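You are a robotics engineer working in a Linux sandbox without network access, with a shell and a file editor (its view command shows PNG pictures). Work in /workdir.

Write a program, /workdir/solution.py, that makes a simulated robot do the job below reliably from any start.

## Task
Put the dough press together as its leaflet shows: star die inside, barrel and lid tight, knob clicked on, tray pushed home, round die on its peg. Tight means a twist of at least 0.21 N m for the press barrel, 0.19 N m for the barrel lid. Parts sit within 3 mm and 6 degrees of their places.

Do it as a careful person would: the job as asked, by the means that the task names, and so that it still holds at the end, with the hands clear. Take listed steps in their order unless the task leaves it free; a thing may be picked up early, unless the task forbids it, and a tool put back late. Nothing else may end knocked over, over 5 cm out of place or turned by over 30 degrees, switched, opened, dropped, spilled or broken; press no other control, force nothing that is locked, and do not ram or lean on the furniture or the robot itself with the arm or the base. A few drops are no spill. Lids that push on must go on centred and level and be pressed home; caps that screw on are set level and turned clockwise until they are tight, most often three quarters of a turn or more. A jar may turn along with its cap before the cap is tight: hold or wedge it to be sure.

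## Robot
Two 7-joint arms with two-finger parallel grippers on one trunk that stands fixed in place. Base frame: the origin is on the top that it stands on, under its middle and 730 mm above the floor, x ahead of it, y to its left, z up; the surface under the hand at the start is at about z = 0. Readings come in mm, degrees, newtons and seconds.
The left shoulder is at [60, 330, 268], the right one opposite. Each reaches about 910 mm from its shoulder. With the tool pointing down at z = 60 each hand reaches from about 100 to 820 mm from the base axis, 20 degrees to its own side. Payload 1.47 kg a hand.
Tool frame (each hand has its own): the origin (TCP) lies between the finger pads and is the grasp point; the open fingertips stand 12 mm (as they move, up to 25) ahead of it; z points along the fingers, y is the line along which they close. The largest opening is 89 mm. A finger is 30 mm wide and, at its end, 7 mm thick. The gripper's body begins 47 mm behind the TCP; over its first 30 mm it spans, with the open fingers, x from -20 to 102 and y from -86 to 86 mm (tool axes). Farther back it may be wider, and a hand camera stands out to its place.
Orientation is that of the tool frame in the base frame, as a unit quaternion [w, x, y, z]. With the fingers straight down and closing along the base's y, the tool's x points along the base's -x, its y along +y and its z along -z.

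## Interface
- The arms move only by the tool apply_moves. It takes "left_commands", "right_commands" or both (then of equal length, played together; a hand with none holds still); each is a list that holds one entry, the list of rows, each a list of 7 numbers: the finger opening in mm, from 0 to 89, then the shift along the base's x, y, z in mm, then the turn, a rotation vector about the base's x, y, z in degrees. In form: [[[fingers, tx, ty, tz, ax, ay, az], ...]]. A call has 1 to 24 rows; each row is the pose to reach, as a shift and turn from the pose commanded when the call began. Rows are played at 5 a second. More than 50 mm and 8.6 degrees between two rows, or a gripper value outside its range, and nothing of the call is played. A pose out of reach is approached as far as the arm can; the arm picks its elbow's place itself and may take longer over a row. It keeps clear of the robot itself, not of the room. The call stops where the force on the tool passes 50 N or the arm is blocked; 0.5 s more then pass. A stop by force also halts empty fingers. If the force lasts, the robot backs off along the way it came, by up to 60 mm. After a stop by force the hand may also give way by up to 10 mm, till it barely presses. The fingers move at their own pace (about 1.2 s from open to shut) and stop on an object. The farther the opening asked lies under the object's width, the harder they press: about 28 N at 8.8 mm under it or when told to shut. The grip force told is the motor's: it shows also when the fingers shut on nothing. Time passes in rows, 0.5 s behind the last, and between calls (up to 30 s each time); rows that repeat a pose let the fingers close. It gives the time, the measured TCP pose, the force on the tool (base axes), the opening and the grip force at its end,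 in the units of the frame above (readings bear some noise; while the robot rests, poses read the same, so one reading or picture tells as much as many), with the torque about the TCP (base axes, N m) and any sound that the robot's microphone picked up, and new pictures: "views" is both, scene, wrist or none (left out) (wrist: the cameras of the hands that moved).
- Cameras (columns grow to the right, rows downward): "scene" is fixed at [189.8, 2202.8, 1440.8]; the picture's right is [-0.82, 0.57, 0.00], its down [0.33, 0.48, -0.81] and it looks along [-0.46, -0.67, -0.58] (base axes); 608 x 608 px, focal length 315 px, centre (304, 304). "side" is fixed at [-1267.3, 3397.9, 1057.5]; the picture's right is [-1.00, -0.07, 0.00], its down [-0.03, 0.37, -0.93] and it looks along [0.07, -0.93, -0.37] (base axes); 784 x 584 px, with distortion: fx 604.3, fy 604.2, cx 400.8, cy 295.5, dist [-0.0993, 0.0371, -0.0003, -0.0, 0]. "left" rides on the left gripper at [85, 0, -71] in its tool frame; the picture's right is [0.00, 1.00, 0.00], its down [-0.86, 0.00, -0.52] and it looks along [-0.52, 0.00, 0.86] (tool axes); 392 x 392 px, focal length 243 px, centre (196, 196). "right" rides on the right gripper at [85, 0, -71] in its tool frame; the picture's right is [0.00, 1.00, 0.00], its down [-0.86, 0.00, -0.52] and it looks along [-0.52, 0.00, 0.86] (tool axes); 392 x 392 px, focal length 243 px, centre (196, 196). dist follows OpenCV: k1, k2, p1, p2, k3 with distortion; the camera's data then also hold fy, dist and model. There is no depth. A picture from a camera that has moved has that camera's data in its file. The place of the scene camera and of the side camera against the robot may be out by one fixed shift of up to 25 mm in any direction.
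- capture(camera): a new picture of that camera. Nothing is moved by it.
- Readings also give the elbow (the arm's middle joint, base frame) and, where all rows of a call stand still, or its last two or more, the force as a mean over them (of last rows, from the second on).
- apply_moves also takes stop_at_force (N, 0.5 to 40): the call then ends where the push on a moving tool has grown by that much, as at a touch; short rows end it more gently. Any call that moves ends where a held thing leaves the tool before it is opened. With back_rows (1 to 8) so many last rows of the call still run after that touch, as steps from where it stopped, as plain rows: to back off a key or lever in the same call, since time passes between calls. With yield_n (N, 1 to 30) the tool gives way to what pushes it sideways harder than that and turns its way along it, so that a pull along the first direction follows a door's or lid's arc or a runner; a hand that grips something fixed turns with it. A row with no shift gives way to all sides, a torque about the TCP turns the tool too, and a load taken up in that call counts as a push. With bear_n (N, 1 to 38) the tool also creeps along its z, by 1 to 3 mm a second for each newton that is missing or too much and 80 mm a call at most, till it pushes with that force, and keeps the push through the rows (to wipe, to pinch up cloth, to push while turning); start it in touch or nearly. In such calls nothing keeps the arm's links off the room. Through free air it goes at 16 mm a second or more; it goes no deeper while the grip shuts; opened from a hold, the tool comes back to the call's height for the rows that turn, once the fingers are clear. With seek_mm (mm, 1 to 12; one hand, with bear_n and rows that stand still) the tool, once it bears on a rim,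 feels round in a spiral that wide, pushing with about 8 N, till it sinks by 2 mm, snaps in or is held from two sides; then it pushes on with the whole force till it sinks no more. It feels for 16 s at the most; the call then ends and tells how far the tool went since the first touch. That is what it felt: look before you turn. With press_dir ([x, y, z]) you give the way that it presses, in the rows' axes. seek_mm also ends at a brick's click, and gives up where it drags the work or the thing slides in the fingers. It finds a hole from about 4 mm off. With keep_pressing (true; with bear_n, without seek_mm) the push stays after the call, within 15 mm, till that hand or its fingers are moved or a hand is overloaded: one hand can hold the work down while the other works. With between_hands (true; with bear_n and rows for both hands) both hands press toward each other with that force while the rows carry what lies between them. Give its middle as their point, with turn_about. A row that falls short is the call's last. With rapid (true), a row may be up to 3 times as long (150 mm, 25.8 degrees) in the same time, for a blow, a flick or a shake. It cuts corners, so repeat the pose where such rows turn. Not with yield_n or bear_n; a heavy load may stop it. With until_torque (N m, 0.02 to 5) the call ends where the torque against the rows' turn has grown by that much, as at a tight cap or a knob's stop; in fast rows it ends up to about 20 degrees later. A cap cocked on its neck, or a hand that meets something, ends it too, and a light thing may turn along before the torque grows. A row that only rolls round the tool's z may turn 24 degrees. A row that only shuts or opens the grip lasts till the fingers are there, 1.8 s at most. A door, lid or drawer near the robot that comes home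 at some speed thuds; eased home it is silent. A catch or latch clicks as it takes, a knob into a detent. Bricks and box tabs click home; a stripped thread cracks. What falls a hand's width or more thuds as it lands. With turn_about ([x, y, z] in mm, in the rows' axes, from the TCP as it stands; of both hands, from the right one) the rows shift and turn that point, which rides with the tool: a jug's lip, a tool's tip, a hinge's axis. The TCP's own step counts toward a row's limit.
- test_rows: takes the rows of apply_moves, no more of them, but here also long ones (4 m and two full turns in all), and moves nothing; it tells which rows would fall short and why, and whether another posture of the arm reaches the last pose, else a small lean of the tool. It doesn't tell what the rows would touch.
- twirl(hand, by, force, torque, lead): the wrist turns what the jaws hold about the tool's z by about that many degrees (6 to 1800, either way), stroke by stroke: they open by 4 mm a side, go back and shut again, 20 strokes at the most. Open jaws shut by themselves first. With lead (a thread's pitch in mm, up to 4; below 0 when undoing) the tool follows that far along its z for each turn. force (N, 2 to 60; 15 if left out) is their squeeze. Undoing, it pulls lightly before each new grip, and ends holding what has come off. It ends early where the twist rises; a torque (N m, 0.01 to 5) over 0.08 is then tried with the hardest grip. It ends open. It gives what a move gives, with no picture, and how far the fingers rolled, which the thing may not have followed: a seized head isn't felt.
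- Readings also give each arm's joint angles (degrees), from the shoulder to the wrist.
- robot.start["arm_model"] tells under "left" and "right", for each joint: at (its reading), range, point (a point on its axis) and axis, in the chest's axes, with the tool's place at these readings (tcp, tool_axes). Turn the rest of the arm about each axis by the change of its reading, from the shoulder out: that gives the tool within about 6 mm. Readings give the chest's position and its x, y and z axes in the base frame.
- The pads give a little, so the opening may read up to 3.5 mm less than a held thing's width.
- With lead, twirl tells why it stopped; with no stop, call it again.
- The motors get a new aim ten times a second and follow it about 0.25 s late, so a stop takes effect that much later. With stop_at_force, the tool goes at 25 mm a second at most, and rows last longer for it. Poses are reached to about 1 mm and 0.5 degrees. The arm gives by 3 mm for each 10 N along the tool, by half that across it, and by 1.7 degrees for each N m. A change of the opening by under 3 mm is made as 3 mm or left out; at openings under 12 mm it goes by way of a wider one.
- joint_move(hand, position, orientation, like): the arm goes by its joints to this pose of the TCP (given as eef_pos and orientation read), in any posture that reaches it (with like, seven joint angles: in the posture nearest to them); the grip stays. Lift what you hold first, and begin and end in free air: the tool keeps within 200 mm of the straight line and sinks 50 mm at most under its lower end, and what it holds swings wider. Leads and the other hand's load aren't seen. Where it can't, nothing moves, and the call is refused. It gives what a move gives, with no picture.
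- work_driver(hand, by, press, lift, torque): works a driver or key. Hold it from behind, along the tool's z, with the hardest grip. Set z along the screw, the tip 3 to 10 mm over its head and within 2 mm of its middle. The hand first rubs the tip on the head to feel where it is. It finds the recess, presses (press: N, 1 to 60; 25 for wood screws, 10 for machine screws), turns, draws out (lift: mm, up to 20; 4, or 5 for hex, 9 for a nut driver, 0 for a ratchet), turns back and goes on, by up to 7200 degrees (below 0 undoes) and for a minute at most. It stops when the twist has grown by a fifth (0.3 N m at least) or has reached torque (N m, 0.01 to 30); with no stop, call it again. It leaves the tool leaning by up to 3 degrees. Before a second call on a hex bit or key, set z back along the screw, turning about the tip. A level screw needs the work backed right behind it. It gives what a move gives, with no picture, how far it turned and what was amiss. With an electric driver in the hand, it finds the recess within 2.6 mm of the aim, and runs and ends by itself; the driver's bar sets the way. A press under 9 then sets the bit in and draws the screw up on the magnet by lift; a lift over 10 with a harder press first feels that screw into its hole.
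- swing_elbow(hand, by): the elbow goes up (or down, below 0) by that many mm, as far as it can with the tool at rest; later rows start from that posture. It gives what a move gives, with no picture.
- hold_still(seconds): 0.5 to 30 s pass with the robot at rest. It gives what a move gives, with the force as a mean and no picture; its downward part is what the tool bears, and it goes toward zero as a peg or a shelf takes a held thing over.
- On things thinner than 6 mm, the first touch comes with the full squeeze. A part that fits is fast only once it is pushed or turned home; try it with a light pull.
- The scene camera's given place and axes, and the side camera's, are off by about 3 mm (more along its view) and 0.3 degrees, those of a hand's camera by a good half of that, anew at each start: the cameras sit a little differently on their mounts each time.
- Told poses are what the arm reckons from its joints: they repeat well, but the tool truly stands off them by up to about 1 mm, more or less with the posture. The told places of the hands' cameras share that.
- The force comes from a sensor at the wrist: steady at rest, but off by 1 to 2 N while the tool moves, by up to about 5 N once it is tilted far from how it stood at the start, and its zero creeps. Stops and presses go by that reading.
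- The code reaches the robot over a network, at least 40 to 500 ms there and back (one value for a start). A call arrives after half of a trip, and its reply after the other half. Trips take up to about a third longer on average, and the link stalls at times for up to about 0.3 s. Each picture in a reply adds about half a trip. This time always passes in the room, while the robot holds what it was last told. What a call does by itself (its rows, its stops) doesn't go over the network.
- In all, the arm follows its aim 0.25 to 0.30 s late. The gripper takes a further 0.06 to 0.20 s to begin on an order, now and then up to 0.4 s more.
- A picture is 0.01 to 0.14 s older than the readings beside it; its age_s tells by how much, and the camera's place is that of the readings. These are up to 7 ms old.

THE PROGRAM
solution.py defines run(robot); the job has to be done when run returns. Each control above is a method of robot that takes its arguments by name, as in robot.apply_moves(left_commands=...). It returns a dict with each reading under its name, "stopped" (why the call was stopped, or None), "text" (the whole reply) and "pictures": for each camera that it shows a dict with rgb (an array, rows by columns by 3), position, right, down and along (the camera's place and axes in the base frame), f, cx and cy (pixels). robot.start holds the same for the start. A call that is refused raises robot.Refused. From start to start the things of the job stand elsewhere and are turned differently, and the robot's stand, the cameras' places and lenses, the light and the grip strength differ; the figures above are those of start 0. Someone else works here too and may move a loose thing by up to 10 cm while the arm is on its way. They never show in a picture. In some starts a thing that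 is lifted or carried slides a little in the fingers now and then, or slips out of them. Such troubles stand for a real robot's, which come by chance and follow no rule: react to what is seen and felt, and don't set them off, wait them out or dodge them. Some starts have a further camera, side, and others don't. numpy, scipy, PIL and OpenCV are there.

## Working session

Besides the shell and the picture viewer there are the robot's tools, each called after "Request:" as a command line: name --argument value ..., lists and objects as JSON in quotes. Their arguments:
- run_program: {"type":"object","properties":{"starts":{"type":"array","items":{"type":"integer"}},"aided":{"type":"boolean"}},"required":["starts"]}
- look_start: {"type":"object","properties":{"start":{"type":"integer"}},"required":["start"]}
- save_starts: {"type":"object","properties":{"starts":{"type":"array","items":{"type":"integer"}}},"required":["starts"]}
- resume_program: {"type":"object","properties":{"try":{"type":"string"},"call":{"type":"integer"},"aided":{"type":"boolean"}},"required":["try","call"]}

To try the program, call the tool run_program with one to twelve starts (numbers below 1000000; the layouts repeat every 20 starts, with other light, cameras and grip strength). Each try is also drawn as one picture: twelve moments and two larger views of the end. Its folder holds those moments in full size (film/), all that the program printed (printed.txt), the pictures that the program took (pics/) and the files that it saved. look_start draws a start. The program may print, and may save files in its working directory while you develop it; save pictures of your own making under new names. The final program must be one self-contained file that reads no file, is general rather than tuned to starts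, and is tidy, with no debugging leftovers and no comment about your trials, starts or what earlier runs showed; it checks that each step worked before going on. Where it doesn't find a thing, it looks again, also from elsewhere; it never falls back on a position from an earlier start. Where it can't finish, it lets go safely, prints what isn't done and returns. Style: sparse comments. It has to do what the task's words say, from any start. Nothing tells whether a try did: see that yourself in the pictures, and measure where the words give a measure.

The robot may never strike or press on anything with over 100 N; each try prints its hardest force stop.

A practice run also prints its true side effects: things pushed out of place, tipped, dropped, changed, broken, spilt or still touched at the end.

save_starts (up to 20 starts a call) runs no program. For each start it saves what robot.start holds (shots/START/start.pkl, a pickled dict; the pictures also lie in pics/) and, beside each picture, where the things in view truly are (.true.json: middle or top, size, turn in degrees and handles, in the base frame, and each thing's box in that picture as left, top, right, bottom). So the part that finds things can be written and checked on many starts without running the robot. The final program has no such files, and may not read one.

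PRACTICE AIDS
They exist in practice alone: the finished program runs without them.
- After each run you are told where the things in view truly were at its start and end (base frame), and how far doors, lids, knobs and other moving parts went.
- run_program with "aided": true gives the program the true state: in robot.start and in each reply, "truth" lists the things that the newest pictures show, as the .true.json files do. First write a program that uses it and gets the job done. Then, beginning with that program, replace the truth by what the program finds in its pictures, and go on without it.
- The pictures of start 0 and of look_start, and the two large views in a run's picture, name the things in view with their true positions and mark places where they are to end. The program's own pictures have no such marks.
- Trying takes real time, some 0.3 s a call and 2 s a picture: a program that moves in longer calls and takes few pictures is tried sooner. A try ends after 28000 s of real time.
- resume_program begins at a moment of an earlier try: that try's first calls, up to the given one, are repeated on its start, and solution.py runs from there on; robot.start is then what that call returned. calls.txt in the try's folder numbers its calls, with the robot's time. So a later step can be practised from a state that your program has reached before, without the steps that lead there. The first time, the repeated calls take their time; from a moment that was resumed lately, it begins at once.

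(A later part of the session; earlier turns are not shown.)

```bash
cd /workdir; cat dev/p6_look.py
```

```text
# Looking round

YAWS = np.arange(-180.0, 180.0, 15.0)
# Places to look at, from the stand
SURVEY = [(-30, 270), (-50, -300), (-170, 60), (-170, -150), (130, 250), (100, -200), (-180, 280), (-150, -400),
          (110, 0), (60, -430), (260, 250), (260, -380)]
# And round the robot's own feet
NOOKS = [(90, 170), (90, -170), (190, 440), (190, -440), (-30, 170), (-30, -170)]


class Looker(Mover):
    """Keeps the bench's model up to date from the wrist cameras."""

    def __init__(self, robot):
        super().__init__(robot)
        self.doubt = {}

    def look_at(self, target, distance, yaws=YAWS, leans=(30, 15, 0), hands=HANDS):
        """A view of this point, by choice with the first of the leans; None where no camera gets there."""
        poses, options = [], []
        for yaw, lean in itertools.product(yaws, leans):
            R = turn(Z, yaw) @ turn(Y, lean) @ DOWN
            poses.append(Pose(np.asarray(target, float) - distance * R @ turn(Y, 9) @ CAMERA_ALONG - R @ CAMERA_AT, R))
        cramped = (self.tool_gap(poses, hand_balls(89)) < ROOM) | (self.headroom(poses, hand_balls(89)) < -10)
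        extra = BARRED * cramped + np.tile(np.arange(len(leans)) / 2, len(yaws))
        for hand in hands:
            _, q, cost = self.cheapest(hand, [[pose] for pose in poses], extra + 1.5 * (hand in self.parked))
            options.append((cost, hand, q))
        cost, hand, q = min(options, key=lambda option: option[0])
        if cost >= BARRED:
            return None
        self.travel(hand, q, None if self.opening[hand] > 80 else 89)
        return self.look(hand)

    def candidates(self, view, name):
        """Blobs of the part's colour that are neither on the leaflet, nor in the kit next door, nor another part."""
        bench, colour, found = self.bench, PARTS[name].colour, []
        others = {part: PARTS[part].at(pose) for part, pose in bench.parts.items() if part != name}
        twins = [piece for part, pieces in others.items() if PARTS[part].colour == colour for piece in pieces]
        for blob in view.blobs(colour):
            spot = view.on_level(blob.centre, 10)
            sight = np.linspace(view.camera.p, spot, 60)
            own = (view.misfit(blob.outline, twins) > 3) & (np.abs(view.misfit(blob.outline, view.screens)) > 4.5)
            on_table = -90 < spot[0] < bench.stand.p[0] + 385 and -600 < spot[1] - bench.stand.p[1] < 465
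            if own.sum() < 20 or norm(spot - view.camera.p) > 800 or not on_table:
                continue
            if BARREL in others and view.misfit(blob.outline, others[BARREL]).max() < 2 and name != PLUNGER:
                continue
            if bench.leaflet is not None and bench.leaflet_distance(sight).min() < -3:
                continue
            centre = blob.centre if own.all() else blob.outline[own].mean(0)
            found.append(Blob(int(blob.area * own.mean()), centre, blob.outline[own], blob.beside[own], blob.hidden))
        return found

    def sighting(self, view, name):
        """The least doubtful pose of the part in this view, as (doubt, pose), or None."""
        part, known, found = PARTS[name], self.bench.parts.get(name), []
        rests = [] if name in self.bench.tumbled else resting_poses(name)[:2 if part.height > 100 else 1]
        for blob in self.candidates(view, name):
            if blob.hidden > 0.45:
                continue
            fits = []
            if known is not None and norm(view.project(known.at(part.middle)) - blob.centre) * view.scale(known.p) < 60:
                fits.append(fit_pose([(view, blob)], part, known, 3))
            if not fits or fits[0][1] > 0.9:
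                for rest in rests:
                    middle = view.on_level(blob.centre, rest.at(part.middle)[2])
                    pose, error = fit_resting([(view, blob)], name, rest, middle, 3)
                    fits.append((pose, error + 0.4 * (known is not None)))
            found += [(error + 6 * blob.hidden + norm(pose.p - view.camera.p) / 200, pose) for pose, error in fits
                      if error < 2.2 and self.bench.possible(name, pose)]
        return min(found, key=lambda sighting: sighting[0], default=None)

    def note(self, view):
        """Bring the loose parts up to date from this view; returns the names seen."""
        bench, seen = self.bench, set()
        for name in STEPS:
            loose = name not in bench.fitted and all(load.name != name for load in self.load.values() if load)
            sighting = loose and self.sighting(view, name)
            if not sighting:
                continue
            (doubt, pose), old = sighting, bench.parts.get(name)
            moved = 0 if old is None else norm(old.p - pose.p)
            if moved < 130 or self.doubt[name] > 4.5:
                seen.add(name)
                if old is None or doubt < self.doubt[name] + 0.5 or moved > 15 and doubt < 4.5:
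                    bench.parts[name], self.doubt[name] = pose, doubt
        return seen

    def find_stand(self):
        spots = [(350, 60, 0), (330, -120, 0), (300, 220, 0), (330, -260, 0)]
        for view in itertools.chain(map(self.look, HANDS), (self.look_at(spot, 430) for spot in spots)):
            blob = view and stand_blob(view)
            stand = fit_stand(view) if blob and blob.hidden < 0.4 else None
            if stand is not None and abs(stand.p[2]) < 12:
                return upright(*stand.p[:2], heading(stand.R[:, 0]))
        raise Trouble("the stand was not found")

    def survey(self):
        """Find the stand, tune both cameras on it, and find the leaflet and the parts."""
        bench, views = self.bench, []
        bench.stand = self.find_stand()
        for hand in ("right", "left"):
            outward = heading(bench.stand.p - self.arms[hand].foot)
            for yaw in sorted((60, 180, 300), key=lambda a: a * self.arms[hand].inward):
                yaws = outward + yaw + np.array([-20, 0, 20])
                view = self.look_at(bench.stand.at([-15, -35, 30]), 300, yaws, (15, 0), [hand])
                if view and fit_stand(view, bench.stand):
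                    views.append((hand, view))
        if len(views) < 3:
            raise Trouble("the stand could not be seen from enough sides")
        bench.stand, self.fix = calibrate(views, bench.stand)
        for hand, view in views:
            view.camera = view.told * self.fix[hand]
        bench.leaflet = min((fit_leaflet(view, bench.stand) for _, view in views), key=lambda fit: fit[1])[0]
        for y in (-60, -160, 40):
            view = bench.leaflet is None and self.look_at(bench.stand.at([150, y, 40]), 380, leans=(15, 0))
            if view:
                bench.leaflet = fit_leaflet(view, bench.stand)[0]
        for _, view in views:
            self.note(view)
        self.search(STEPS, [bench.stand.at([x, y, 0]) for x, y in SURVEY])

    def search(self, names, spots):
        """Look at these spots till the parts are all seen well."""
        for spot in spots:
            if all(name in self.bench.parts and self.doubt[name] < 4.5 for name in names):
                return
            view = self.look_at(spot, 430)
            if view:
                self.note(view)

    def examine(self, name, first):
        """Look from three sides at what a (view, blob) pair shows; take it for the part if its shape fits."""
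        sights, spot = [first], first[0].on_level(first[1].centre, 20)
        for yaw in (0, 120, 240):
            yaws = yaw + np.arange(-50, 51, 20)
            view = self.look_at(spot, 280, yaws, (0, 15, -15)) or self.look_at(spot, 400, yaws, (-15, -30, 30, 45))
            pairs = [(view, blob) for blob in self.candidates(view, name) if blob.hidden < 0.45] if view else []
            pairs = [pair for pair in pairs if crossing(sights + [pair])[1] < 25]
            if pairs:
                sights.append(max(pairs, key=lambda pair: pair[1].area))
                spot = np.clip(crossing(sights)[0], spot - [80, 80, 20], spot + [80, 80, 200])
        if len(sights) > 1:
            pose, error = fit_anywhere(sights[len(sights) > 2:], name, self.bench)
            if error < 3:
                self.bench.parts[name], self.doubt[name] = pose, 4.0

    def hunt(self, name, spots):
        """Look at these spots for a part that may have come to rest on anything and any way up."""
        self.bench.tumbled.add(name)
        for spot in spots:
            view = self.look_at(spot, 430)
            blobs = self.candidates(view, name) if view else []
            for blob in sorted(blobs, key=lambda blob: -blob.area)[:2]:
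                if name not in self.bench.parts and blob.area * view.scale(spot) ** 2 > 150:
                    self.examine(name, (view, blob))
            if name in self.bench.parts:
                return

    def stem_shows(self):
        """Whether the plunger's stem stands out of the barrel, seen from two sides."""
        stem = self.bench.stand.at(np.linspace(200, 216, 9)[:, None] * Z)
        views = (self.look_at(stem[0], 250, yaws, (-30, -15, 0)) for yaws in (YAWS[2:11], YAWS[14:23]))
        return all(view.sample(view.mask(PARTS[PLUNGER].colour), stem).mean() > 0.6 for view in views if view)

    def locate(self, name):
        bench = self.bench
        if name == PLUNGER and name in bench.tumbled - set(bench.parts) and self.stem_shows():
            bench.parts[name], self.doubt[name] = bench.stand * SEATS[name].pose(), 4.0
        if name not in bench.parts:
            last = bench.last_seen.get(name, bench.stand.p)
            spots = [last] + [bench.stand.at([x, y, 0]) for x, y in SURVEY] + [np.array([x, y, 0]) for x, y in NOOKS]
            spots.sort(key=lambda spot: norm(spot - last))
            if name not in bench.tumbled:
                self.search([name], spots[:4])
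            if name not in bench.parts:
                self.hunt(name, spots)
        if name not in bench.parts:
            raise Missing(f"the {name} was not found")
        return bench.parts[name]

    def still_there(self, hand, name):
        """Look again; whether the part is about where it was."""
        before, view = self.bench.parts[name], self.look(hand)
        self.doubt[name] += 2
        if name not in self.note(view) and bare_share(view, PARTS[name], before) > 0.55:
            self.bench.forget(name)
            return False
        now = self.bench.parts[name]
        if abs(now.tilt - before.tilt) > 30:
            self.bench.forget(name, now.p)
        return norm(now.p - before.p) < 10 and norm(rotvec(now.R @ before.R.T)) < 10
```

```bash
cd /workdir; cat dev/p0_head.py dev/p1_shapes.py dev/p2_vision.py
```

```text
"""Assemble the dough press in the leaflet's order, guided by the two wrist cameras and by touch."""
import itertools
from contextlib import suppress
from dataclasses import dataclass
from functools import partial

import cv2
import numpy as np
from scipy.ndimage import map_coordinates
from scipy.optimize import least_squares
from scipy.spatial.transform import Rotation

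X, Y, Z = np.eye(3)
HANDS = ("left", "right")
DOWN = np.diag([-1.0, 1.0, -1.0])
CAMERA_AT = np.array([85.0, 0.0, -71.0])
CAMERA_ALONG = np.array([-0.515, 0.0, 0.857])


class Trouble(Exception):
    """A step went wrong; it may be tried again."""


class Awkward(Trouble):
    """A part can't be taken as needed where it is."""


class Refusal(Trouble):
    """The robot would not take a call."""


class Blocked(Trouble):
    """An arm has no clear way."""


class Missing(Trouble):
    """A part is nowhere to be seen."""


def turn(axis, degrees):
    return Rotation.from_rotvec(np.radians(degrees) * np.asarray(axis, float)).as_matrix()


def rotvec(R):
    return np.degrees(Rotation.from_matrix(R).as_rotvec())


def norm(v):
    return np.linalg.norm(v, axis=-1)


def heading(v):
    return float(np.degrees(np.arctan2(v[1], v[0])))


def wrap(angle, period=360.0):
    return (angle + period / 2) % period - period / 2


def tip_reach(opening):
    """How far the fingertips stand ahead of the TCP."""
    return float(np.interp(opening, [0, 12, 25, 43, 56, 70, 89], [24.2, 25.0, 25.0, 23.8, 21.5, 18.4, 12.4]))


@dataclass
class Pose:
    p: np.ndarray
    R: np.ndarray

    def __mul__(self, other):
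        return Pose(self.at(other.p), self.R @ other.R)

    def at(self, points):
        return np.asarray(points, float) @ self.R.T + self.p

    def inverse(self):
        return Pose(-self.p @ self.R, self.R.T)

    def shifted(self, by):
        return Pose(self.p + by, self.R)

    def backed(self, by):
        return self.shifted(-by * self.R[:, 2])

    @property
    def tilt(self):
        return float(np.degrees(np.arccos(np.clip(self.R[2, 2], -1, 1))))


def upright(x=0.0, y=0.0, yaw=0.0, z=0.0):
    return Pose(np.array([x, y, z], float), turn(Z, yaw))


# Shapes, each a list of convex pieces in the part's own frame (origin under its foot, z up)

def lathe(*rings):
    a = np.linspace(0, 2 * np.pi, 40, endpoint=False)
    return np.vstack([np.c_[r * np.cos(a), r * np.sin(a), np.full(len(a), z)] for r, z in rings])


def slab(x0, x1, y0, y1, z0, z1, corner=0.0):
    points = []
    for k, (x, y) in enumerate([(x1 - corner, y1 - corner), (x0 + corner, y1 - corner),
                                (x0 + corner, y0 + corner), (x1 - corner, y0 + corner)]):
        for a in np.radians(90 * k + np.linspace(0, 90, 4 if corner else 1)):
            points += [[x + corner * np.cos(a), y + corner * np.sin(a), z] for z in (z0, z1)]
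    return np.array(points)


def spokes(*radii):
    return np.stack([lathe((r, 0))[::2] for r in np.linspace(*radii, 12)], 1)


@dataclass
class Part:
    """lies: the tilts at which it can rest; face: its flat top; cavity: lines across the rim of its open side."""
    colour: str
    pieces: list
    width: float
    height: float
    lies: tuple
    face: np.ndarray = None
    cavity: np.ndarray = None

    @property
    def middle(self):
        return self.height / 2 * Z

    @property
    def points(self):
        return np.vstack([(p + np.roll(p, len(p) * k // 8, 0))[::7] / 2 for p in self.pieces for k in (0, 1, 2, 4)])

    def at(self, pose):
        return [pose.at(piece) for piece in self.pieces]

    def lowest(self, pose):
        return np.vstack(self.at(pose))[:, 2].min()

    def resting(self, R):
        """Its pose on the table, turned so, with its middle over the origin."""
        return Pose(-R @ self.middle * [1, 1, 0] - self.lowest(Pose(0 * Z, R)) * Z, R)


STAR_DIE, BARREL, PLUNGER, LID, KNOB, TRAY, ROUND_DIE = STEPS = (
    "star die", "press barrel", "plunger", "barrel lid", "palm knob", "catch tray", "round die")
DIE = [lathe((20.6, 0), (21.2, 11))], 43, 12, (0, 90), lathe((21.2, 11))
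PARTS = {
    STAR_DIE: Part("yellow", *DIE),
    BARREL: Part("orange", [lathe((29.4, 0), (29.4, 24)), lathe((23, 10), (23, 85)), lathe((22, 80), (22, 104))],
                 47, 105, (0, 95, 180)),
    PLUNGER: Part("red", [lathe((12, 0), (16.7, 3.7), (17, 15.5)), lathe((5.6, 5), (5.6, 112)),
                          lathe((4, 100), (4, 123), (2, 125))], 12, 125, (0, 96)),
    LID: Part("purple", [lathe((28, 0), (27.8, 17), (27.2, 19.5))], 56, 20, (0, 90, 180), lathe((26, 19.5)),
              spokes(26, 16)),
    KNOB: Part("red", [lathe((12, 0), (18, 4), (19.7, 10), (20.2, 15), (19.5, 20), (16.5, 25), (10, 28.3), (3, 30))],
               41, 30, (0, 109, 170)),
    TRAY: Part("yellow", [np.vstack([slab(-57.3, 57.3, -27.8, 27.8, 24, 25, 7.5),
                                     slab(-55.2, 55.2, -27.6, 27.6, 0, 1, 7.5)])],
               56, 26, (0, 90, 180), slab(-57.3, 57.3, -27.8, 27.8, 25, 25, 7.5),
               np.array([np.linspace([x, 26 * s, 26], [x, 10 * s, 26], 12)
                         for x in range(-40, 41, 10) for s in (1, -1)])),
    ROUND_DIE: Part("green", *DIE),
}


def resting_poses(name):
    part = PARTS[name]
    turns = [turn(Y, tilt) for tilt in part.lies] + [turn(X, 90)] * (name == TRAY)
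    return [part.resting(R) for R in turns]


def settled(name, pose):
    """The pose on the table that the part takes by turning as little as it can."""
    up = pose.R[2]
    ups = [turn(Z, heading(up)) @ turn(Y, tilt) @ Z for tilt in PARTS[name].lies]
    nearest = max([X, -X, Y, -Y, Z, -Z] if name == TRAY else ups, key=up.dot)
    axis = np.cross(nearest, up)
    return PARTS[name].resting(pose.R @ turn(axis / max(norm(axis), 1e-9), np.degrees(np.arcsin(norm(axis)))))


# The stand's frame: origin on the table under the neck, x toward the leaflet
PLATE_TOP, DECK_TOP, NECK_TOP, PEG_TOP = 12.0, 72.0, 87.0, 40.0
PEG = np.array([-30.0, -104.0, 0.0])
STAND = [slab(-83.7, 58.5, -142.7, 74.0, 0.5, 10.2, 4.5), slab(-82.2, 57.0, -141.2, 72.5, 0, 11.7, 3.5),
         slab(-35, 41, -62.2, 63.2, 64.5, 72.1), lathe((25.5, 72), (25.5, NECK_TOP)),
         slab(-32, 38, 46, 58, 12, 72), slab(-32, 38, -58, -46, 12, 72)]
FITTINGS = [lathe((4, 0), (4, PEG_TOP)) + PEG, slab(-78, 41, 29, 38, 12, 20), slab(-78, 41, -38, -29, 12, 20)]
# Keep-out zone over the other kit on the bench
NEXT_KIT = [slab(-142, -40, 458, 1200, 0, 24), slab(-40, 60, 461, 1200, 0, 62), slab(60, 140, 475, 1200, 0, 138),
            slab(140, 400, 480, 1200, 0, 280)]


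@dataclass
class Seat:
    """Where a part's foot ends up in the stand's frame.

    entry: the foot's height where the part first meets the press; slack: how far over its place it may be let go;
    feeler: the opening with which the fingertips can feel its top."""
    x: float
    y: float
    z: float
    entry: float
    slack: float = 2.0
    feeler: float = 0.0

    def pose(self, yaw=0.0):
        return upright(self.x, self.y, yaw, self.z)


SEATS = {STAR_DIE: Seat(0, 0, 84, NECK_TOP), BARREL: Seat(0, 0, 75, 96, 7.5, 34), PLUNGER: Seat(0, 0, 96, 180, 15),
         LID: Seat(0, 0, 166, 221, 7.5, 30), KNOB: Seat(0, 0, 209, 221, 7), TRAY: Seat(-22, 0, PLATE_TOP, 20),
         ROUND_DIE: Seat(*PEG[:2], PLATE_TOP, PEG_TOP, 10, 18)}

# The leaflet's frame: origin under the middle of its foot; it leans back by 30 degrees
LEAN = np.tan(np.radians(30))
LEAFLET_PLAN = np.array([[LEAN * z, y, z] for y in (-152, -48) for z in (14, 75)])


# Vision

HUES = {"red": (2, 11), "orange": (22, 9), "yellow": (45, 11), "green": (133, 25),
        "blue": (222, 14), "purple": (265, 18)}


@dataclass
class Blob:
    """beside: which outline points have another colour next to them; hidden: the share of the outline out of view."""
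    area: int
    centre: np.ndarray
    outline: np.ndarray
    beside: np.ndarray
    hidden: float


class View:
    """One wrist picture: its camera, its coloured blobs and their sub-pixel outlines. The screens may hide things."""

    def __init__(self, picture, tool, opening, fix=None, screens=()):
        axes = np.array([picture["right"], picture["down"], picture["along"]], float).T
        self.told = Pose(np.array(picture["position"], float), Rotation.from_matrix(axes).as_matrix())
        self.camera = self.told * fix if fix else self.told
        self.f, self.middle = float(picture["f"]), np.array([picture["cx"], picture["cy"]]) - 0.5
        self.tool = tool
        rgb = np.asarray(picture["rgb"], np.float32)[..., :3]
        top = rgb.max(2)
        grey = rgb[(top - rgb.min(2) < 0.3 * top) & (top > 50) & (top < 250)]
        if len(grey) > 500:
            rgb = rgb / np.median(grey / grey.mean(1, keepdims=True), 0) * (160 / np.percentile(grey, 70))
        self.rgb = cv2.GaussianBlur(rgb.astype(np.float32), (0, 0), 0.7)
        self.hue, self.saturation, self.value = cv2.split(cv2.cvtColor(self.rgb, cv2.COLOR_RGB2HSV))
        self.coloured = (self.saturation > 0.3) & (self.saturation * self.value > 16)
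        self.blind = self.finger_mask(opening)
        self.screens, self.screened = screens, self.paint(screens)
        self.cache = {}

    def project(self, points, camera=None):
        c = camera or self.camera
        d = (np.asarray(points, float) - c.p) @ c.R
        return self.middle + self.f * d[..., :2] / np.maximum(d[..., 2:], 8.0)

    def ray(self, pixel):
        way = self.camera.R @ np.r_[(pixel - self.middle) / self.f, 1]
        return way / norm(way)

    def on_level(self, pixel, z):
        way = self.ray(pixel)
        return self.camera.p + way * (z - self.camera.p[2]) / min(way[2], -0.02)

    def scale(self, point):
        """Millimetres to a pixel at this point."""
        return norm(point - self.camera.p) / self.f

    def sample(self, image, points):
        pixels = self.project(points)
        return map_coordinates(image.astype(float), [pixels[..., 1], pixels[..., 0]], order=1, mode="nearest")

    def paint(self, pieces):
        mask = np.zeros(self.hue.shape, np.uint8)
        for piece in pieces:
            hull = cv2.convexHull(np.clip(self.project(piece), -4000, 4000).astype(np.float32))
            cv2.fillConvexPoly(mask, np.round(hull * 8).astype(np.int32), 1, shift=3)
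        return mask > 0

    def finger_mask(self, opening):
        tip, g = tip_reach(opening), opening / 2
        pieces = [slab(-16, 16, g, g + 8, tip - 15, tip), slab(-16, 16, g, g + 15, tip - 52, tip - 13),
                  slab(-16, 16, g - 3, g + 25, tip - 75, tip - 45), slab(-9, 9, g, g + 48, tip - 90, tip - 55)]
        near = self.paint([self.tool.at(p * [1, s, 1]) for p in pieces for s in (1, -1)])
        near = cv2.dilate(near.astype(np.uint8), np.ones((17, 17), np.uint8)) > 0
        dark = (self.value < 62) & (self.saturation * self.value < 14)
        mask = (near & dark).astype(np.uint8)
        mask = cv2.dilate(cv2.morphologyEx(mask, cv2.MORPH_OPEN, np.ones((3, 3), np.uint8)), np.ones((9, 9), np.uint8))
        mask[:3], mask[-14:], mask[:, :3], mask[:, -3:] = 1, 1, 1, 1
        return mask > 0

    def mask(self, colour):
        hue, spread = HUES[colour]
        return self.coloured & (np.abs(wrap(self.hue - hue)) < spread)

    def blobs(self, colour):
        if colour not in self.cache:
            mask = cv2.morphologyEx(self.mask(colour).astype(np.uint8), cv2.MORPH_OPEN, np.ones((3, 3), np.uint8))
            contours, _ = cv2.findContours(mask, cv2.RETR_EXTERNAL, cv2.CHAIN_APPROX_NONE)
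            self.cache[colour] = [self.blob(c[:, 0]) for c in contours
                                  if cv2.contourArea(c) >= 30 and not self.is_shade(c, colour)]
        return self.cache[colour]

    def is_shade(self, contour, colour):
        """Whether this is only a darker or lighter patch on something of the next colour."""
        ring = cv2.drawContours(np.zeros(self.hue.shape, np.uint8), [contour], 0, 1, 7)
        ring = (cv2.drawContours(ring, [contour], 0, 0, -1) > 0) & ~self.blind & ~self.mask(colour)
        akin = ring & (self.saturation > 0.6) & (np.abs(wrap(self.hue - HUES[colour][0])) < 25)
        return akin.sum() > 0.4 * ring.sum()

    def blob(self, contour):
        points = contour.astype(float)
        moments = cv2.moments(contour)
        centre = np.array([moments["m10"], moments["m01"]]) / moments["m00"]
        along = np.roll(points, -3, 0) - np.roll(points, 3, 0)
        out = np.c_[-along[:, 1], along[:, 0]] / np.maximum(norm(along), 1e-6)[:, None]
        steps = np.arange(-4.0, 3.6, 0.5)
        line = points[:, None] + steps[:, None] * out[:, None]
        rgb = np.stack([map_coordinates(self.rgb[..., k], [line[..., 1], line[..., 0]], order=1, mode="nearest")
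                        for k in range(3)], -1)
        chroma = rgb - rgb.mean(-1, keepdims=True)
        inner, outer = chroma[:, :4].mean(1), chroma[:, -2:].mean(1)
        contrast = norm(inner - outer)
        level = np.einsum("nsk,nk->ns", chroma - outer[:, None], inner - outer) / np.maximum(contrast, 1)[:, None] ** 2
        edge = steps[3] + 0.5 * (np.clip((level[:, 3:] - 0.2) / 0.6, 0, 1).sum(1) - 0.5)
        seen = ~self.blind[contour[:, 1], contour[:, 0]]
        good = seen & (contrast > 8)
        return Blob(int(moments["m00"]), centre, (points + edge[:, None] * out)[good], norm(outer[good]) > 20,
                    1 - seen.mean())

    def misfit(self, pixels, pieces, camera=None):
        """Signed distance, in pixels, from the silhouette of these pieces."""
        best = np.full(len(pixels), np.inf)
        for piece in pieces:
            flat = self.project(piece, camera)
            hull = flat[cv2.convexHull(flat.astype(np.float32), returnPoints=False)[:, 0]]
            edges = np.roll(hull, -1, 0) - hull
            normals = np.c_[edges[:, 1], -edges[:, 0]] / np.maximum(norm(edges), 1e-9)[:, None]
            best = np.minimum(best, (pixels @ normals.T - (hull * normals).sum(1)).max(1))
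        return best
```

```bash
cd /workdir; cat dev/p7_hands.py
```

```text
# Picking up and setting down

LEANS = (0, 15, -15, 30, -30, 45, -45, 56, -56)
GRIP = 14.0
COLLAR = 59.0
FINGERTIPS = np.array([(x, y, 0) for x in (-15, 15) for y in (-7, 7)])


@dataclass
class Grasp(Pose):
    """The tool's pose in a part's frame, the part's width there, and how little the grasp is liked."""
    width: float
    cost: float = 0.0

    @property
    def opening(self):
        return max(self.width + 12, 30)


def tips_at(tips, R, width, cost=0.0):
    return Grasp(tips - tip_reach(width) * R[:, 2], R, width, cost)


def holds(name, pose):
    """For a part in this pose: the lines the fingers can close along, and spots for the pads with its width there."""
    part, up = PARTS[name], pose.R[2]
    if name == TRAY and abs(up[1]) > 0.7:
        return [Z], [(part.middle + [x, 20 * np.sign(up[1]), 0], part.height) for x in (42, -42)]
    if name == TRAY:
        return [Y], [(part.middle + x * X, part.width) for x in (0, 32, -32)]
    lines = [turn(Z, heading(up) + spin) @ Y for spin in range(0, 180, 12)]
    heights = {BARREL: (44, 60, 80), PLUNGER: (45, 65, 85, 104)}.get(name, [part.height / 2])
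    spots = [(height * Z, part.width) for height in heights] + [(12 * Z, COLLAR)] * (name == BARREL and pose.tilt > 45)
    return [line for line in lines if abs(line @ up) < 0.6], spots[-1:] if pose.tilt > 135 else spots


def free_grasps(name, pose, rest, leans=LEANS):
    """Grasps that keep the fingertips off the ground both in this pose and in that resting pose."""
    lines, spots = holds(name, pose)
    grounds = [(p.R[2], PARTS[name].lowest(p) - p.p[2]) for p in (pose, rest)]
    grasps = []
    for y, (spot, width), lean in itertools.product(lines, spots, leans):
        z = turn(y, lean) @ np.cross(y, np.cross(y, pose.R[2]))
        z /= norm(z)
        x = np.cross(y, z)
        if any(z @ up > -0.45 for up, _ in grounds):
            continue
        room = [min(((spot + u * x) @ up - level - 3 - 15 * abs(x @ up) - (width / 2 + 13) * abs(y @ up)) / -(z @ up)
                    for up, level in grounds) for u in (0, 9, -9)]
        deepest, u = max(zip(np.minimum(room, 14), (0, 9, -9)), key=lambda option: option[0] - abs(option[1]) / 9)
        for depth, roll in itertools.product([deepest, 4][:int(deepest > -1) + int(deepest > 9)], (1, -1)):
            cost = (14 - depth) / 3 + abs(lean) / 30 + 8 * abs(y @ pose.R[2]) + 4 * (width == COLLAR or spot[2] > 90)
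            grasps.append(tips_at(spot + u * x + depth * z, np.c_[roll * x, roll * y, z], width, cost))
    return grasps


def righted(name, pose):
    """The pose in which to let go of a part so that it ends on its foot; a squat one falls the last of the way."""
    tilt = {STAR_DIE: 35, ROUND_DIE: 35, KNOB: 20, LID: 20}.get(name, 0) * (pose.tilt > 60)
    return PARTS[name].resting((turn(Z, heading(pose.R[2])) @ turn(Y, tilt)).T if tilt else np.eye(3))


def clears(name, pose, grasp):
    """Whether the gripper can come straight down to this grasp and shut without meeting the part elsewhere."""
    pieces, balls = PARTS[name].pieces, hand_balls(grasp.opening)
    way = (pose * grasp).at(balls[:, :3]) + LIFTS[:6, None, None] * Z
    if (solid_distance(way, pose, pieces) - balls[:, 3]).min() < 0.5:
        return False
    if len(pieces) == 1 or grasp.width == COLLAR:
        return True
    balls = hand_balls(grasp.width)
    return (solid_distance(grasp.at(balls[:, :3]), upright(), pieces[:1]) - balls[:, 3]).min() > 4


def gripper_gap(first, second):
    """Room between two grippers that hold one part by these grasps, as one comes and as the other goes."""
    ours, theirs = hand_balls(first.opening), hand_balls(second.opening)
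    return min((norm(first.backed(a).at(ours[:, :3])[:, None] - second.backed(b).at(theirs[:, :3]))
                - ours[:, 3:] - theirs[:, 3]).min() for a, b in ((0, 0), (0, 15), (0, 35), (15, 0), (35, 0)))


class Hands(Looker):
    def descents(self, hand, poses, opening, skip=(), load=None):
        """For tool poses near things: the posture over each, and the cost of going straight down from there."""
        balls = hand_balls(opening)
        q, cost = np.zeros((len(poses), 7)), np.full(len(poses), 2 * BARRED)
        heights = (placed(poses, balls, 0)[..., 2] - balls[:, 3]).min(1)
        clear = np.nonzero((self.tool_gap(poses, balls, skip) >= 1.5) & (heights >= 0.5))[0]
        if len(clear):
            poses = [poses[k] for k in clear]
            lifts = self.lifts(poses, self.tool_balls(hand, load), 35) if load else self.lifts(poses, balls, 110)
            gaps = [self.tool_gap(poses, balls, skip, share * lifts) for share in (0, 0.1, 0.25, 0.5, 0.75, 1)]
            tracks = [[pose.shifted(lift * Z), pose] for pose, lift in zip(poses, lifts)]
            q[clear], cost[clear] = self.postures(hand, tracks)
            cost[clear] += crowding(np.min(gaps, 0))
        return q, cost

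    def choose(self, name, grasps, afterwards):
        """The cheapest hand, grasp and posture over it; afterwards(hand, grasp) is the cost of what follows."""
        pose, options, best, least = self.bench.parts[name], [], None, BARRED
        grasps = [grasp for grasp in grasps if clears(name, pose, grasp)]
        for hand, opening in itertools.product(HANDS, {grasp.opening for grasp in grasps}):
            alike = [grasp for grasp in grasps if grasp.opening == opening]
            q, cost = self.descents(hand, [pose * grasp for grasp in alike], opening, [name])
            options += zip(cost + [grasp.cost for grasp in alike], itertools.repeat(hand), alike, q)
        for k, (cost, hand, grasp, q) in enumerate(sorted(options, key=lambda option: option[0])):
            if cost > least - 1.5 or best and k > 40:
                break
            cost += afterwards(hand, grasp)
            if cost < least:
                best, least = (hand, grasp, q), cost
        if best is None:
            raise Awkward(f"there was no way to take the {name}")
        return best

    def close_on(self, hand, goal, grasp):
        """Move in to the goal and shut the fingers. Returns whether they now hold something of the right width."""
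        if self.touch(hand, goal, 8, 5):
            return False
        self.grip(hand, grasp.width - GRIP)
        return abs(self.width(hand) - grasp.width + 1.5) < 4

    def pick(self, name, grasps, afterwards):
        """Take the part by one of these grasps and lift it. Returns the hand, or None if it must be sought anew."""
        part, bench = PARTS[name], self.bench
        hand, grasp, q = self.choose(name, grasps, afterwards)
        self.travel(hand, q, grasp.opening)
        if not self.still_there(hand, name):
            return None
        self.go(hand, (bench.parts[name] * grasp).shifted(55 * Z))
        if not self.still_there(hand, name):
            return None
        pose = bench.parts[name]
        self.go(hand, (pose * grasp).shifted(50 * Z))
        view = self.close_on(hand, pose * grasp, grasp) and self.look(hand)
        if not view or bare_share(view, part, pose) > 0.6:
            self.grip(hand, grasp.opening + 6)
            self.go(hand, (pose * grasp).shifted(55 * Z))
            bench.forget(name)
            self.whim += 2
            return None
        held = view.tool.inverse() * bench.parts.pop(name)
        held.p[1] = grasp.inverse().p[1]
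        sag = None if name == PLUNGER else fit_slide(view, part, view.tool * held)
        self.load[hand] = Load(name, held, self.width(hand), settled(name, pose), sag)
        if self.touch(hand, self.aim[hand].shifted(10 * Z), 12, 5):
            self.let_go(hand, pose)
            self.rise(hand)
            raise Trouble(f"the {name} was stuck")
        self.rise(hand)
        return hand

    def check_hold(self, hand):
        """See whether the part has slid in the fingers since it was taken, and allow for it."""
        load, view = self.load[hand], self.look(hand)
        sag = None if load.sag is None else fit_slide(view, PARTS[load.name], view.tool * load.held)
        if sag is not None and abs(sag - load.sag) > 2:
            load.held = load.held.shifted((load.sag - sag) * view.tool.R[2])

    def let_go(self, hand, pose):
        """Open the fingers and leave the part in this pose."""
        load, self.load[hand] = self.load[hand], None
        self.bench.parts[load.name], self.doubt[load.name] = pose, 3.0
        self.grip(hand, max(load.width + 14, 30))

    def free_spots(self, hands, name, near):
        """Clear places on the table that these arms reach with ease, away from the kit next door; and their costs."""
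        bench = self.bench
        spots = np.array([(x, y, 0) for x in range(200, 601, 40) for y in range(-520, 441, 40)], float)
        room = np.min([np.minimum(bench.room_distance(spots + z * Z), bench.clutter_distance(spots + z * Z, [name]))
                       for z in (10, 60)], 0)
        cost = np.max([np.abs(norm(spots - self.arms[hand].foot) - 400) for hand in hands], 0)
        cost += (norm(spots - bench.stand.p) + norm(spots - near)) / 3
        cost += 2 * np.maximum(0, spots[:, 1] - bench.stand.p[1] - 240)
        cost += 4 * np.maximum(0, 130 - room) + 1000 * (room < 75)
        best = np.argsort(cost)[:24:3]
        return spots[best], np.clip(cost[best] - 300, 0, 500) / 50

    def set_down_plan(self, hand, load, then=()):
        """The best place to rest the load so that one of the (hand, grasp) pairs in then can take it again.

        Returns its pose there, a posture over it, and the cost."""
        then = [pair for pair in then if pair[0] == hand] or then
        near = self.bench.parts.get(load.name, self.pose(hand)).p
        spots, dislike = self.free_spots({hand, *(h for h, _ in then)}, load.name, near)
        frames = [upright(*spot[:2], yaw) for spot in spots for yaw in YAWS[::2]]
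        places, rest = [frame * load.rest for frame in frames], settled(load.name, load.rest)
        poses = [place * load.held.inverse() for place in places]
        q, cost = self.descents(hand, poses, max(load.width + 14, 30), [load.name], load)
        cost += np.repeat(dislike, len(YAWS[::2]))
        if then:
            cost += np.min([self.descents(h, [f * rest * g for f in frames], g.opening, [load.name])[1]
                            for h, g in then], 0)
        best = int(np.argmin(cost))
        return places[best], q[best], cost[best]

    def set_down(self, hand, then=()):
        load = self.load[hand]
        place, q, cost = self.set_down_plan(hand, load, then)
        if cost >= BARRED:
            place, q, cost = self.set_down_plan(hand, load)
        if cost >= BARRED:
            raise Trouble(f"there was no place to set the {load.name} down")
        self.travel(hand, q)
        goal = place * load.held.inverse()
        self.go(hand, goal.shifted(25 * Z))
        self.touch(hand, goal.shifted(-14 * Z))
        doubtful = self.aim[hand].p[2] > goal.p[2] + 12 or load.name in self.bench.tumbled
        self.let_go(hand, place)
        self.go(hand, self.aim[hand].backed(50).shifted(10 * Z))
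        if doubtful:
            self.bench.forget(load.name, place.p)

    def move(self, name, rest, then=()):
        """Take the part and set it on a free spot in this resting pose."""
        def afterwards(hand, grasp):
            changes_hands = bool(then) and all(taker != hand for taker, _ in then)
            return self.set_down_plan(hand, Load(name, grasp.inverse(), grasp.width, rest))[2] + 8 * changes_hands

        hand = self.pick(name, free_grasps(name, self.bench.parts[name], rest), afterwards)
        if hand:
            self.load[hand].rest = rest
            self.set_down(hand, then)

    def meeting(self, giver, first, seconds):
        """Where the hands can meet in the air: the part's pose, the taker's grasp and each arm's posture before it."""
        taker, options = other(giver), []
        spots = [np.array([x, y, z]) for x in (250, 330) for y in (-120, 0, 120) for z in (250, 340)]
        turns = [turn(Z, 90 * self.arms[taker].inward + swing) @ turn(Y, pitch) @ turn(Z, roll)
                 for swing in (-25, 0, 25) for pitch in (90, 130) for roll in range(0, 360, 45)]
        for second in seconds:
            places = [Pose(spot, R) * second.inverse() for spot in spots for R in turns]
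            q, cost = {}, np.array([place.p[2] / 100 for place in places])
            for hand, grasp in ((giver, first), (taker, second)):
                tracks = [[(place * grasp).backed(80), place * grasp] for place in places]
                q[hand], strain = self.postures(hand, tracks)
                for poses in zip(*tracks):
                    cost += strain / 2 + crowding(self.tool_gap(poses, hand_balls(grasp.opening)) - ROOM)
            for k in np.argsort(cost)[:20]:
                if between(self.arms[giver].balls(q[giver][k]), self.arms[taker].balls(q[taker][k])[0])[0] > ROOM:
                    options.append((cost[k], places[k], second, {hand: q[hand][k] for hand in HANDS}))
        cost, *plan = min(options, key=lambda option: option[0], default=[BARRED])
        if cost >= BARRED:
            raise Trouble("there was no place for the hands to meet")
        return plan

    def turn_over(self, name, then):
        """Take a part that lies the wrong way up, pass it to the other hand and set it on its foot."""
        pose, seconds = self.bench.parts[name], free_grasps(name, upright(), upright(), (0,))

        def partners(grasp):
            merits = [min(gripper_gap(grasp, second), 12) - second.cost / 3 for second in seconds]
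            return [seconds[k] for k in np.argsort(merits)[:-3:-1] if merits[k] > 1]

        firsts = free_grasps(name, pose, pose, LEANS[:5])
        giver = self.pick(name, firsts, lambda _, grasp: BARRED * (not partners(grasp)))
        if not giver:
            return
        taker, load = other(giver), self.load[giver]
        first = load.held.inverse()
        first = Grasp(first.p, first.R, load.width)
        place, second, postures = self.meeting(giver, first, partners(first))
        self.travel(giver, postures[giver])
        self.grip(taker, second.opening + 4)
        self.follow(taker, postures[taker])
        self.go(giver, place * first)
        self.go(taker, (place * second).backed(40))
        if not self.close_on(taker, place * second, second):
            self.grip(taker, second.opening + 4)
            self.go(taker, (place * second).backed(80))
            raise Trouble(f"the {name} could not be passed to the other hand")
        self.load = {giver: None, taker: Load(name, second.inverse(), self.width(taker), upright())}
        self.grip(giver, first.opening)
        self.go(giver, (place * first).backed(80))
        self.go(taker, (place * second).backed(80))
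        self.set_down(taker, then)

    def ways_out(self, name):
        """Straight ways along which the part can slide, the one that ends in the most open place first."""
        bench, pose, ways = self.bench, self.bench.parts[name], []
        points, middle = pose.at(PARTS[name].points) + 3 * Z, pose.at(PARTS[name].middle)

        def room(points):
            feet = [rod_distance(points, arm.foot, arm.foot + 260 * Z, 62) for arm in self.arms.values()]
            return np.min([bench.room_distance(points), bench.clutter_distance(points, [name]), *feet])

        for yaw in YAWS:
            steps = np.arange(15.0, 121, 15)[:, None] * (turn(Z, yaw) @ X)
            free = np.logical_and.accumulate([room(points + step) > min(room(points), 0) - 1 for step in steps])
            if free[1]:
                end = middle + steps[free][-1]
                ways.append((room(end + [[0, 0, 30], [0, 0, 70]]) - norm(end[:2] - [300, 0]) / 4, steps[free][-1]))
        return [way for _, way in sorted(ways, key=lambda way: -way[0])]

    def drag(self, name):
        """Press shut fingertips on a part that they can't get round, and draw it toward open table."""
        part, pose, balls = PARTS[name], self.bench.parts[name], hand_balls(0)
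        middle, starts = pose.at(part.middle), []
        ends = [40 * X, -40 * X] if name == TRAY else [35 * Z, -35 * Z] if part.height > 100 else []
        for spot in [middle] + [pose.at(part.middle + end) for end in ends]:
            column = spot + np.arange(70, -1, -1)[:, None] * Z
            top = column[np.argmax(solid_distance(column, pose, part.pieces) < 0)]
            top -= (3 if part.cavity is None else 11) * Z
            for yaw, lean, roll in itertools.product(YAWS, (20, 40, 55), range(0, 360, 90)):
                R = turn(Z, yaw) @ turn(Y, lean) @ DOWN @ turn(Z, roll)
                corners = FINGERTIPS @ R.T
                starts.append(tips_at(top - corners[corners[:, 2].argsort()[:2]].mean(0), R, 0))
        reaches = {hand: self.descents(hand, starts, 0, [name]) for hand in HANDS}
        hands = sorted(HANDS, key=lambda hand: reaches[hand][1].min())
        for way, hand in itertools.product(self.ways_out(name)[:5], hands):
            q, cost = reaches[hand]
            some = np.argsort(cost)[:30]
            tracks = [[starts[k].shifted(share * way) for share in np.linspace(0, 1, 5)] for k in some]
            cost = cost[some] + self.postures(hand, tracks)[1]
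            cost += [crowding(self.tool_gap(track, balls, [name]).min()) for track in tracks]
            if cost.min() < BARRED:
                break
        else:
            raise Awkward(f"there was no way to get at the {name}")
        best = some[cost.argmin()]
        self.travel(hand, q[best], 0)
        self.bench.forget(name, middle + way)
        self.go(hand, starts[best].shifted(30 * Z))
        if self.touch(hand, starts[best].shifted(-12 * Z)):
            self.go(hand, self.aim[hand].shifted(-1.5 * Z))
        self.line(hand, self.aim[hand].shifted(way), 4, stop_at_force=15)

    def straighten(self, name, then):
        """Bring the part a step nearer to standing on its foot where one of the pairs in then can take it."""
        pose = self.bench.parts[name]
        rest = settled(name, pose)
        with suppress(Awkward):
            if pose.tilt > 115 or name == TRAY and abs(pose.R[2, 1]) > 0.7:
                return self.turn_over(name, then)
            return self.move(name, righted(name, pose), then)
        with suppress(Awkward):
            if rest.tilt > 1:
                righting = [g for g in free_grasps(name, rest, righted(name, rest), (45, -45)) if g.width != COLLAR]
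                return self.move(name, rest, list(itertools.product(HANDS, righting[-4:])))
        self.drag(name)
```

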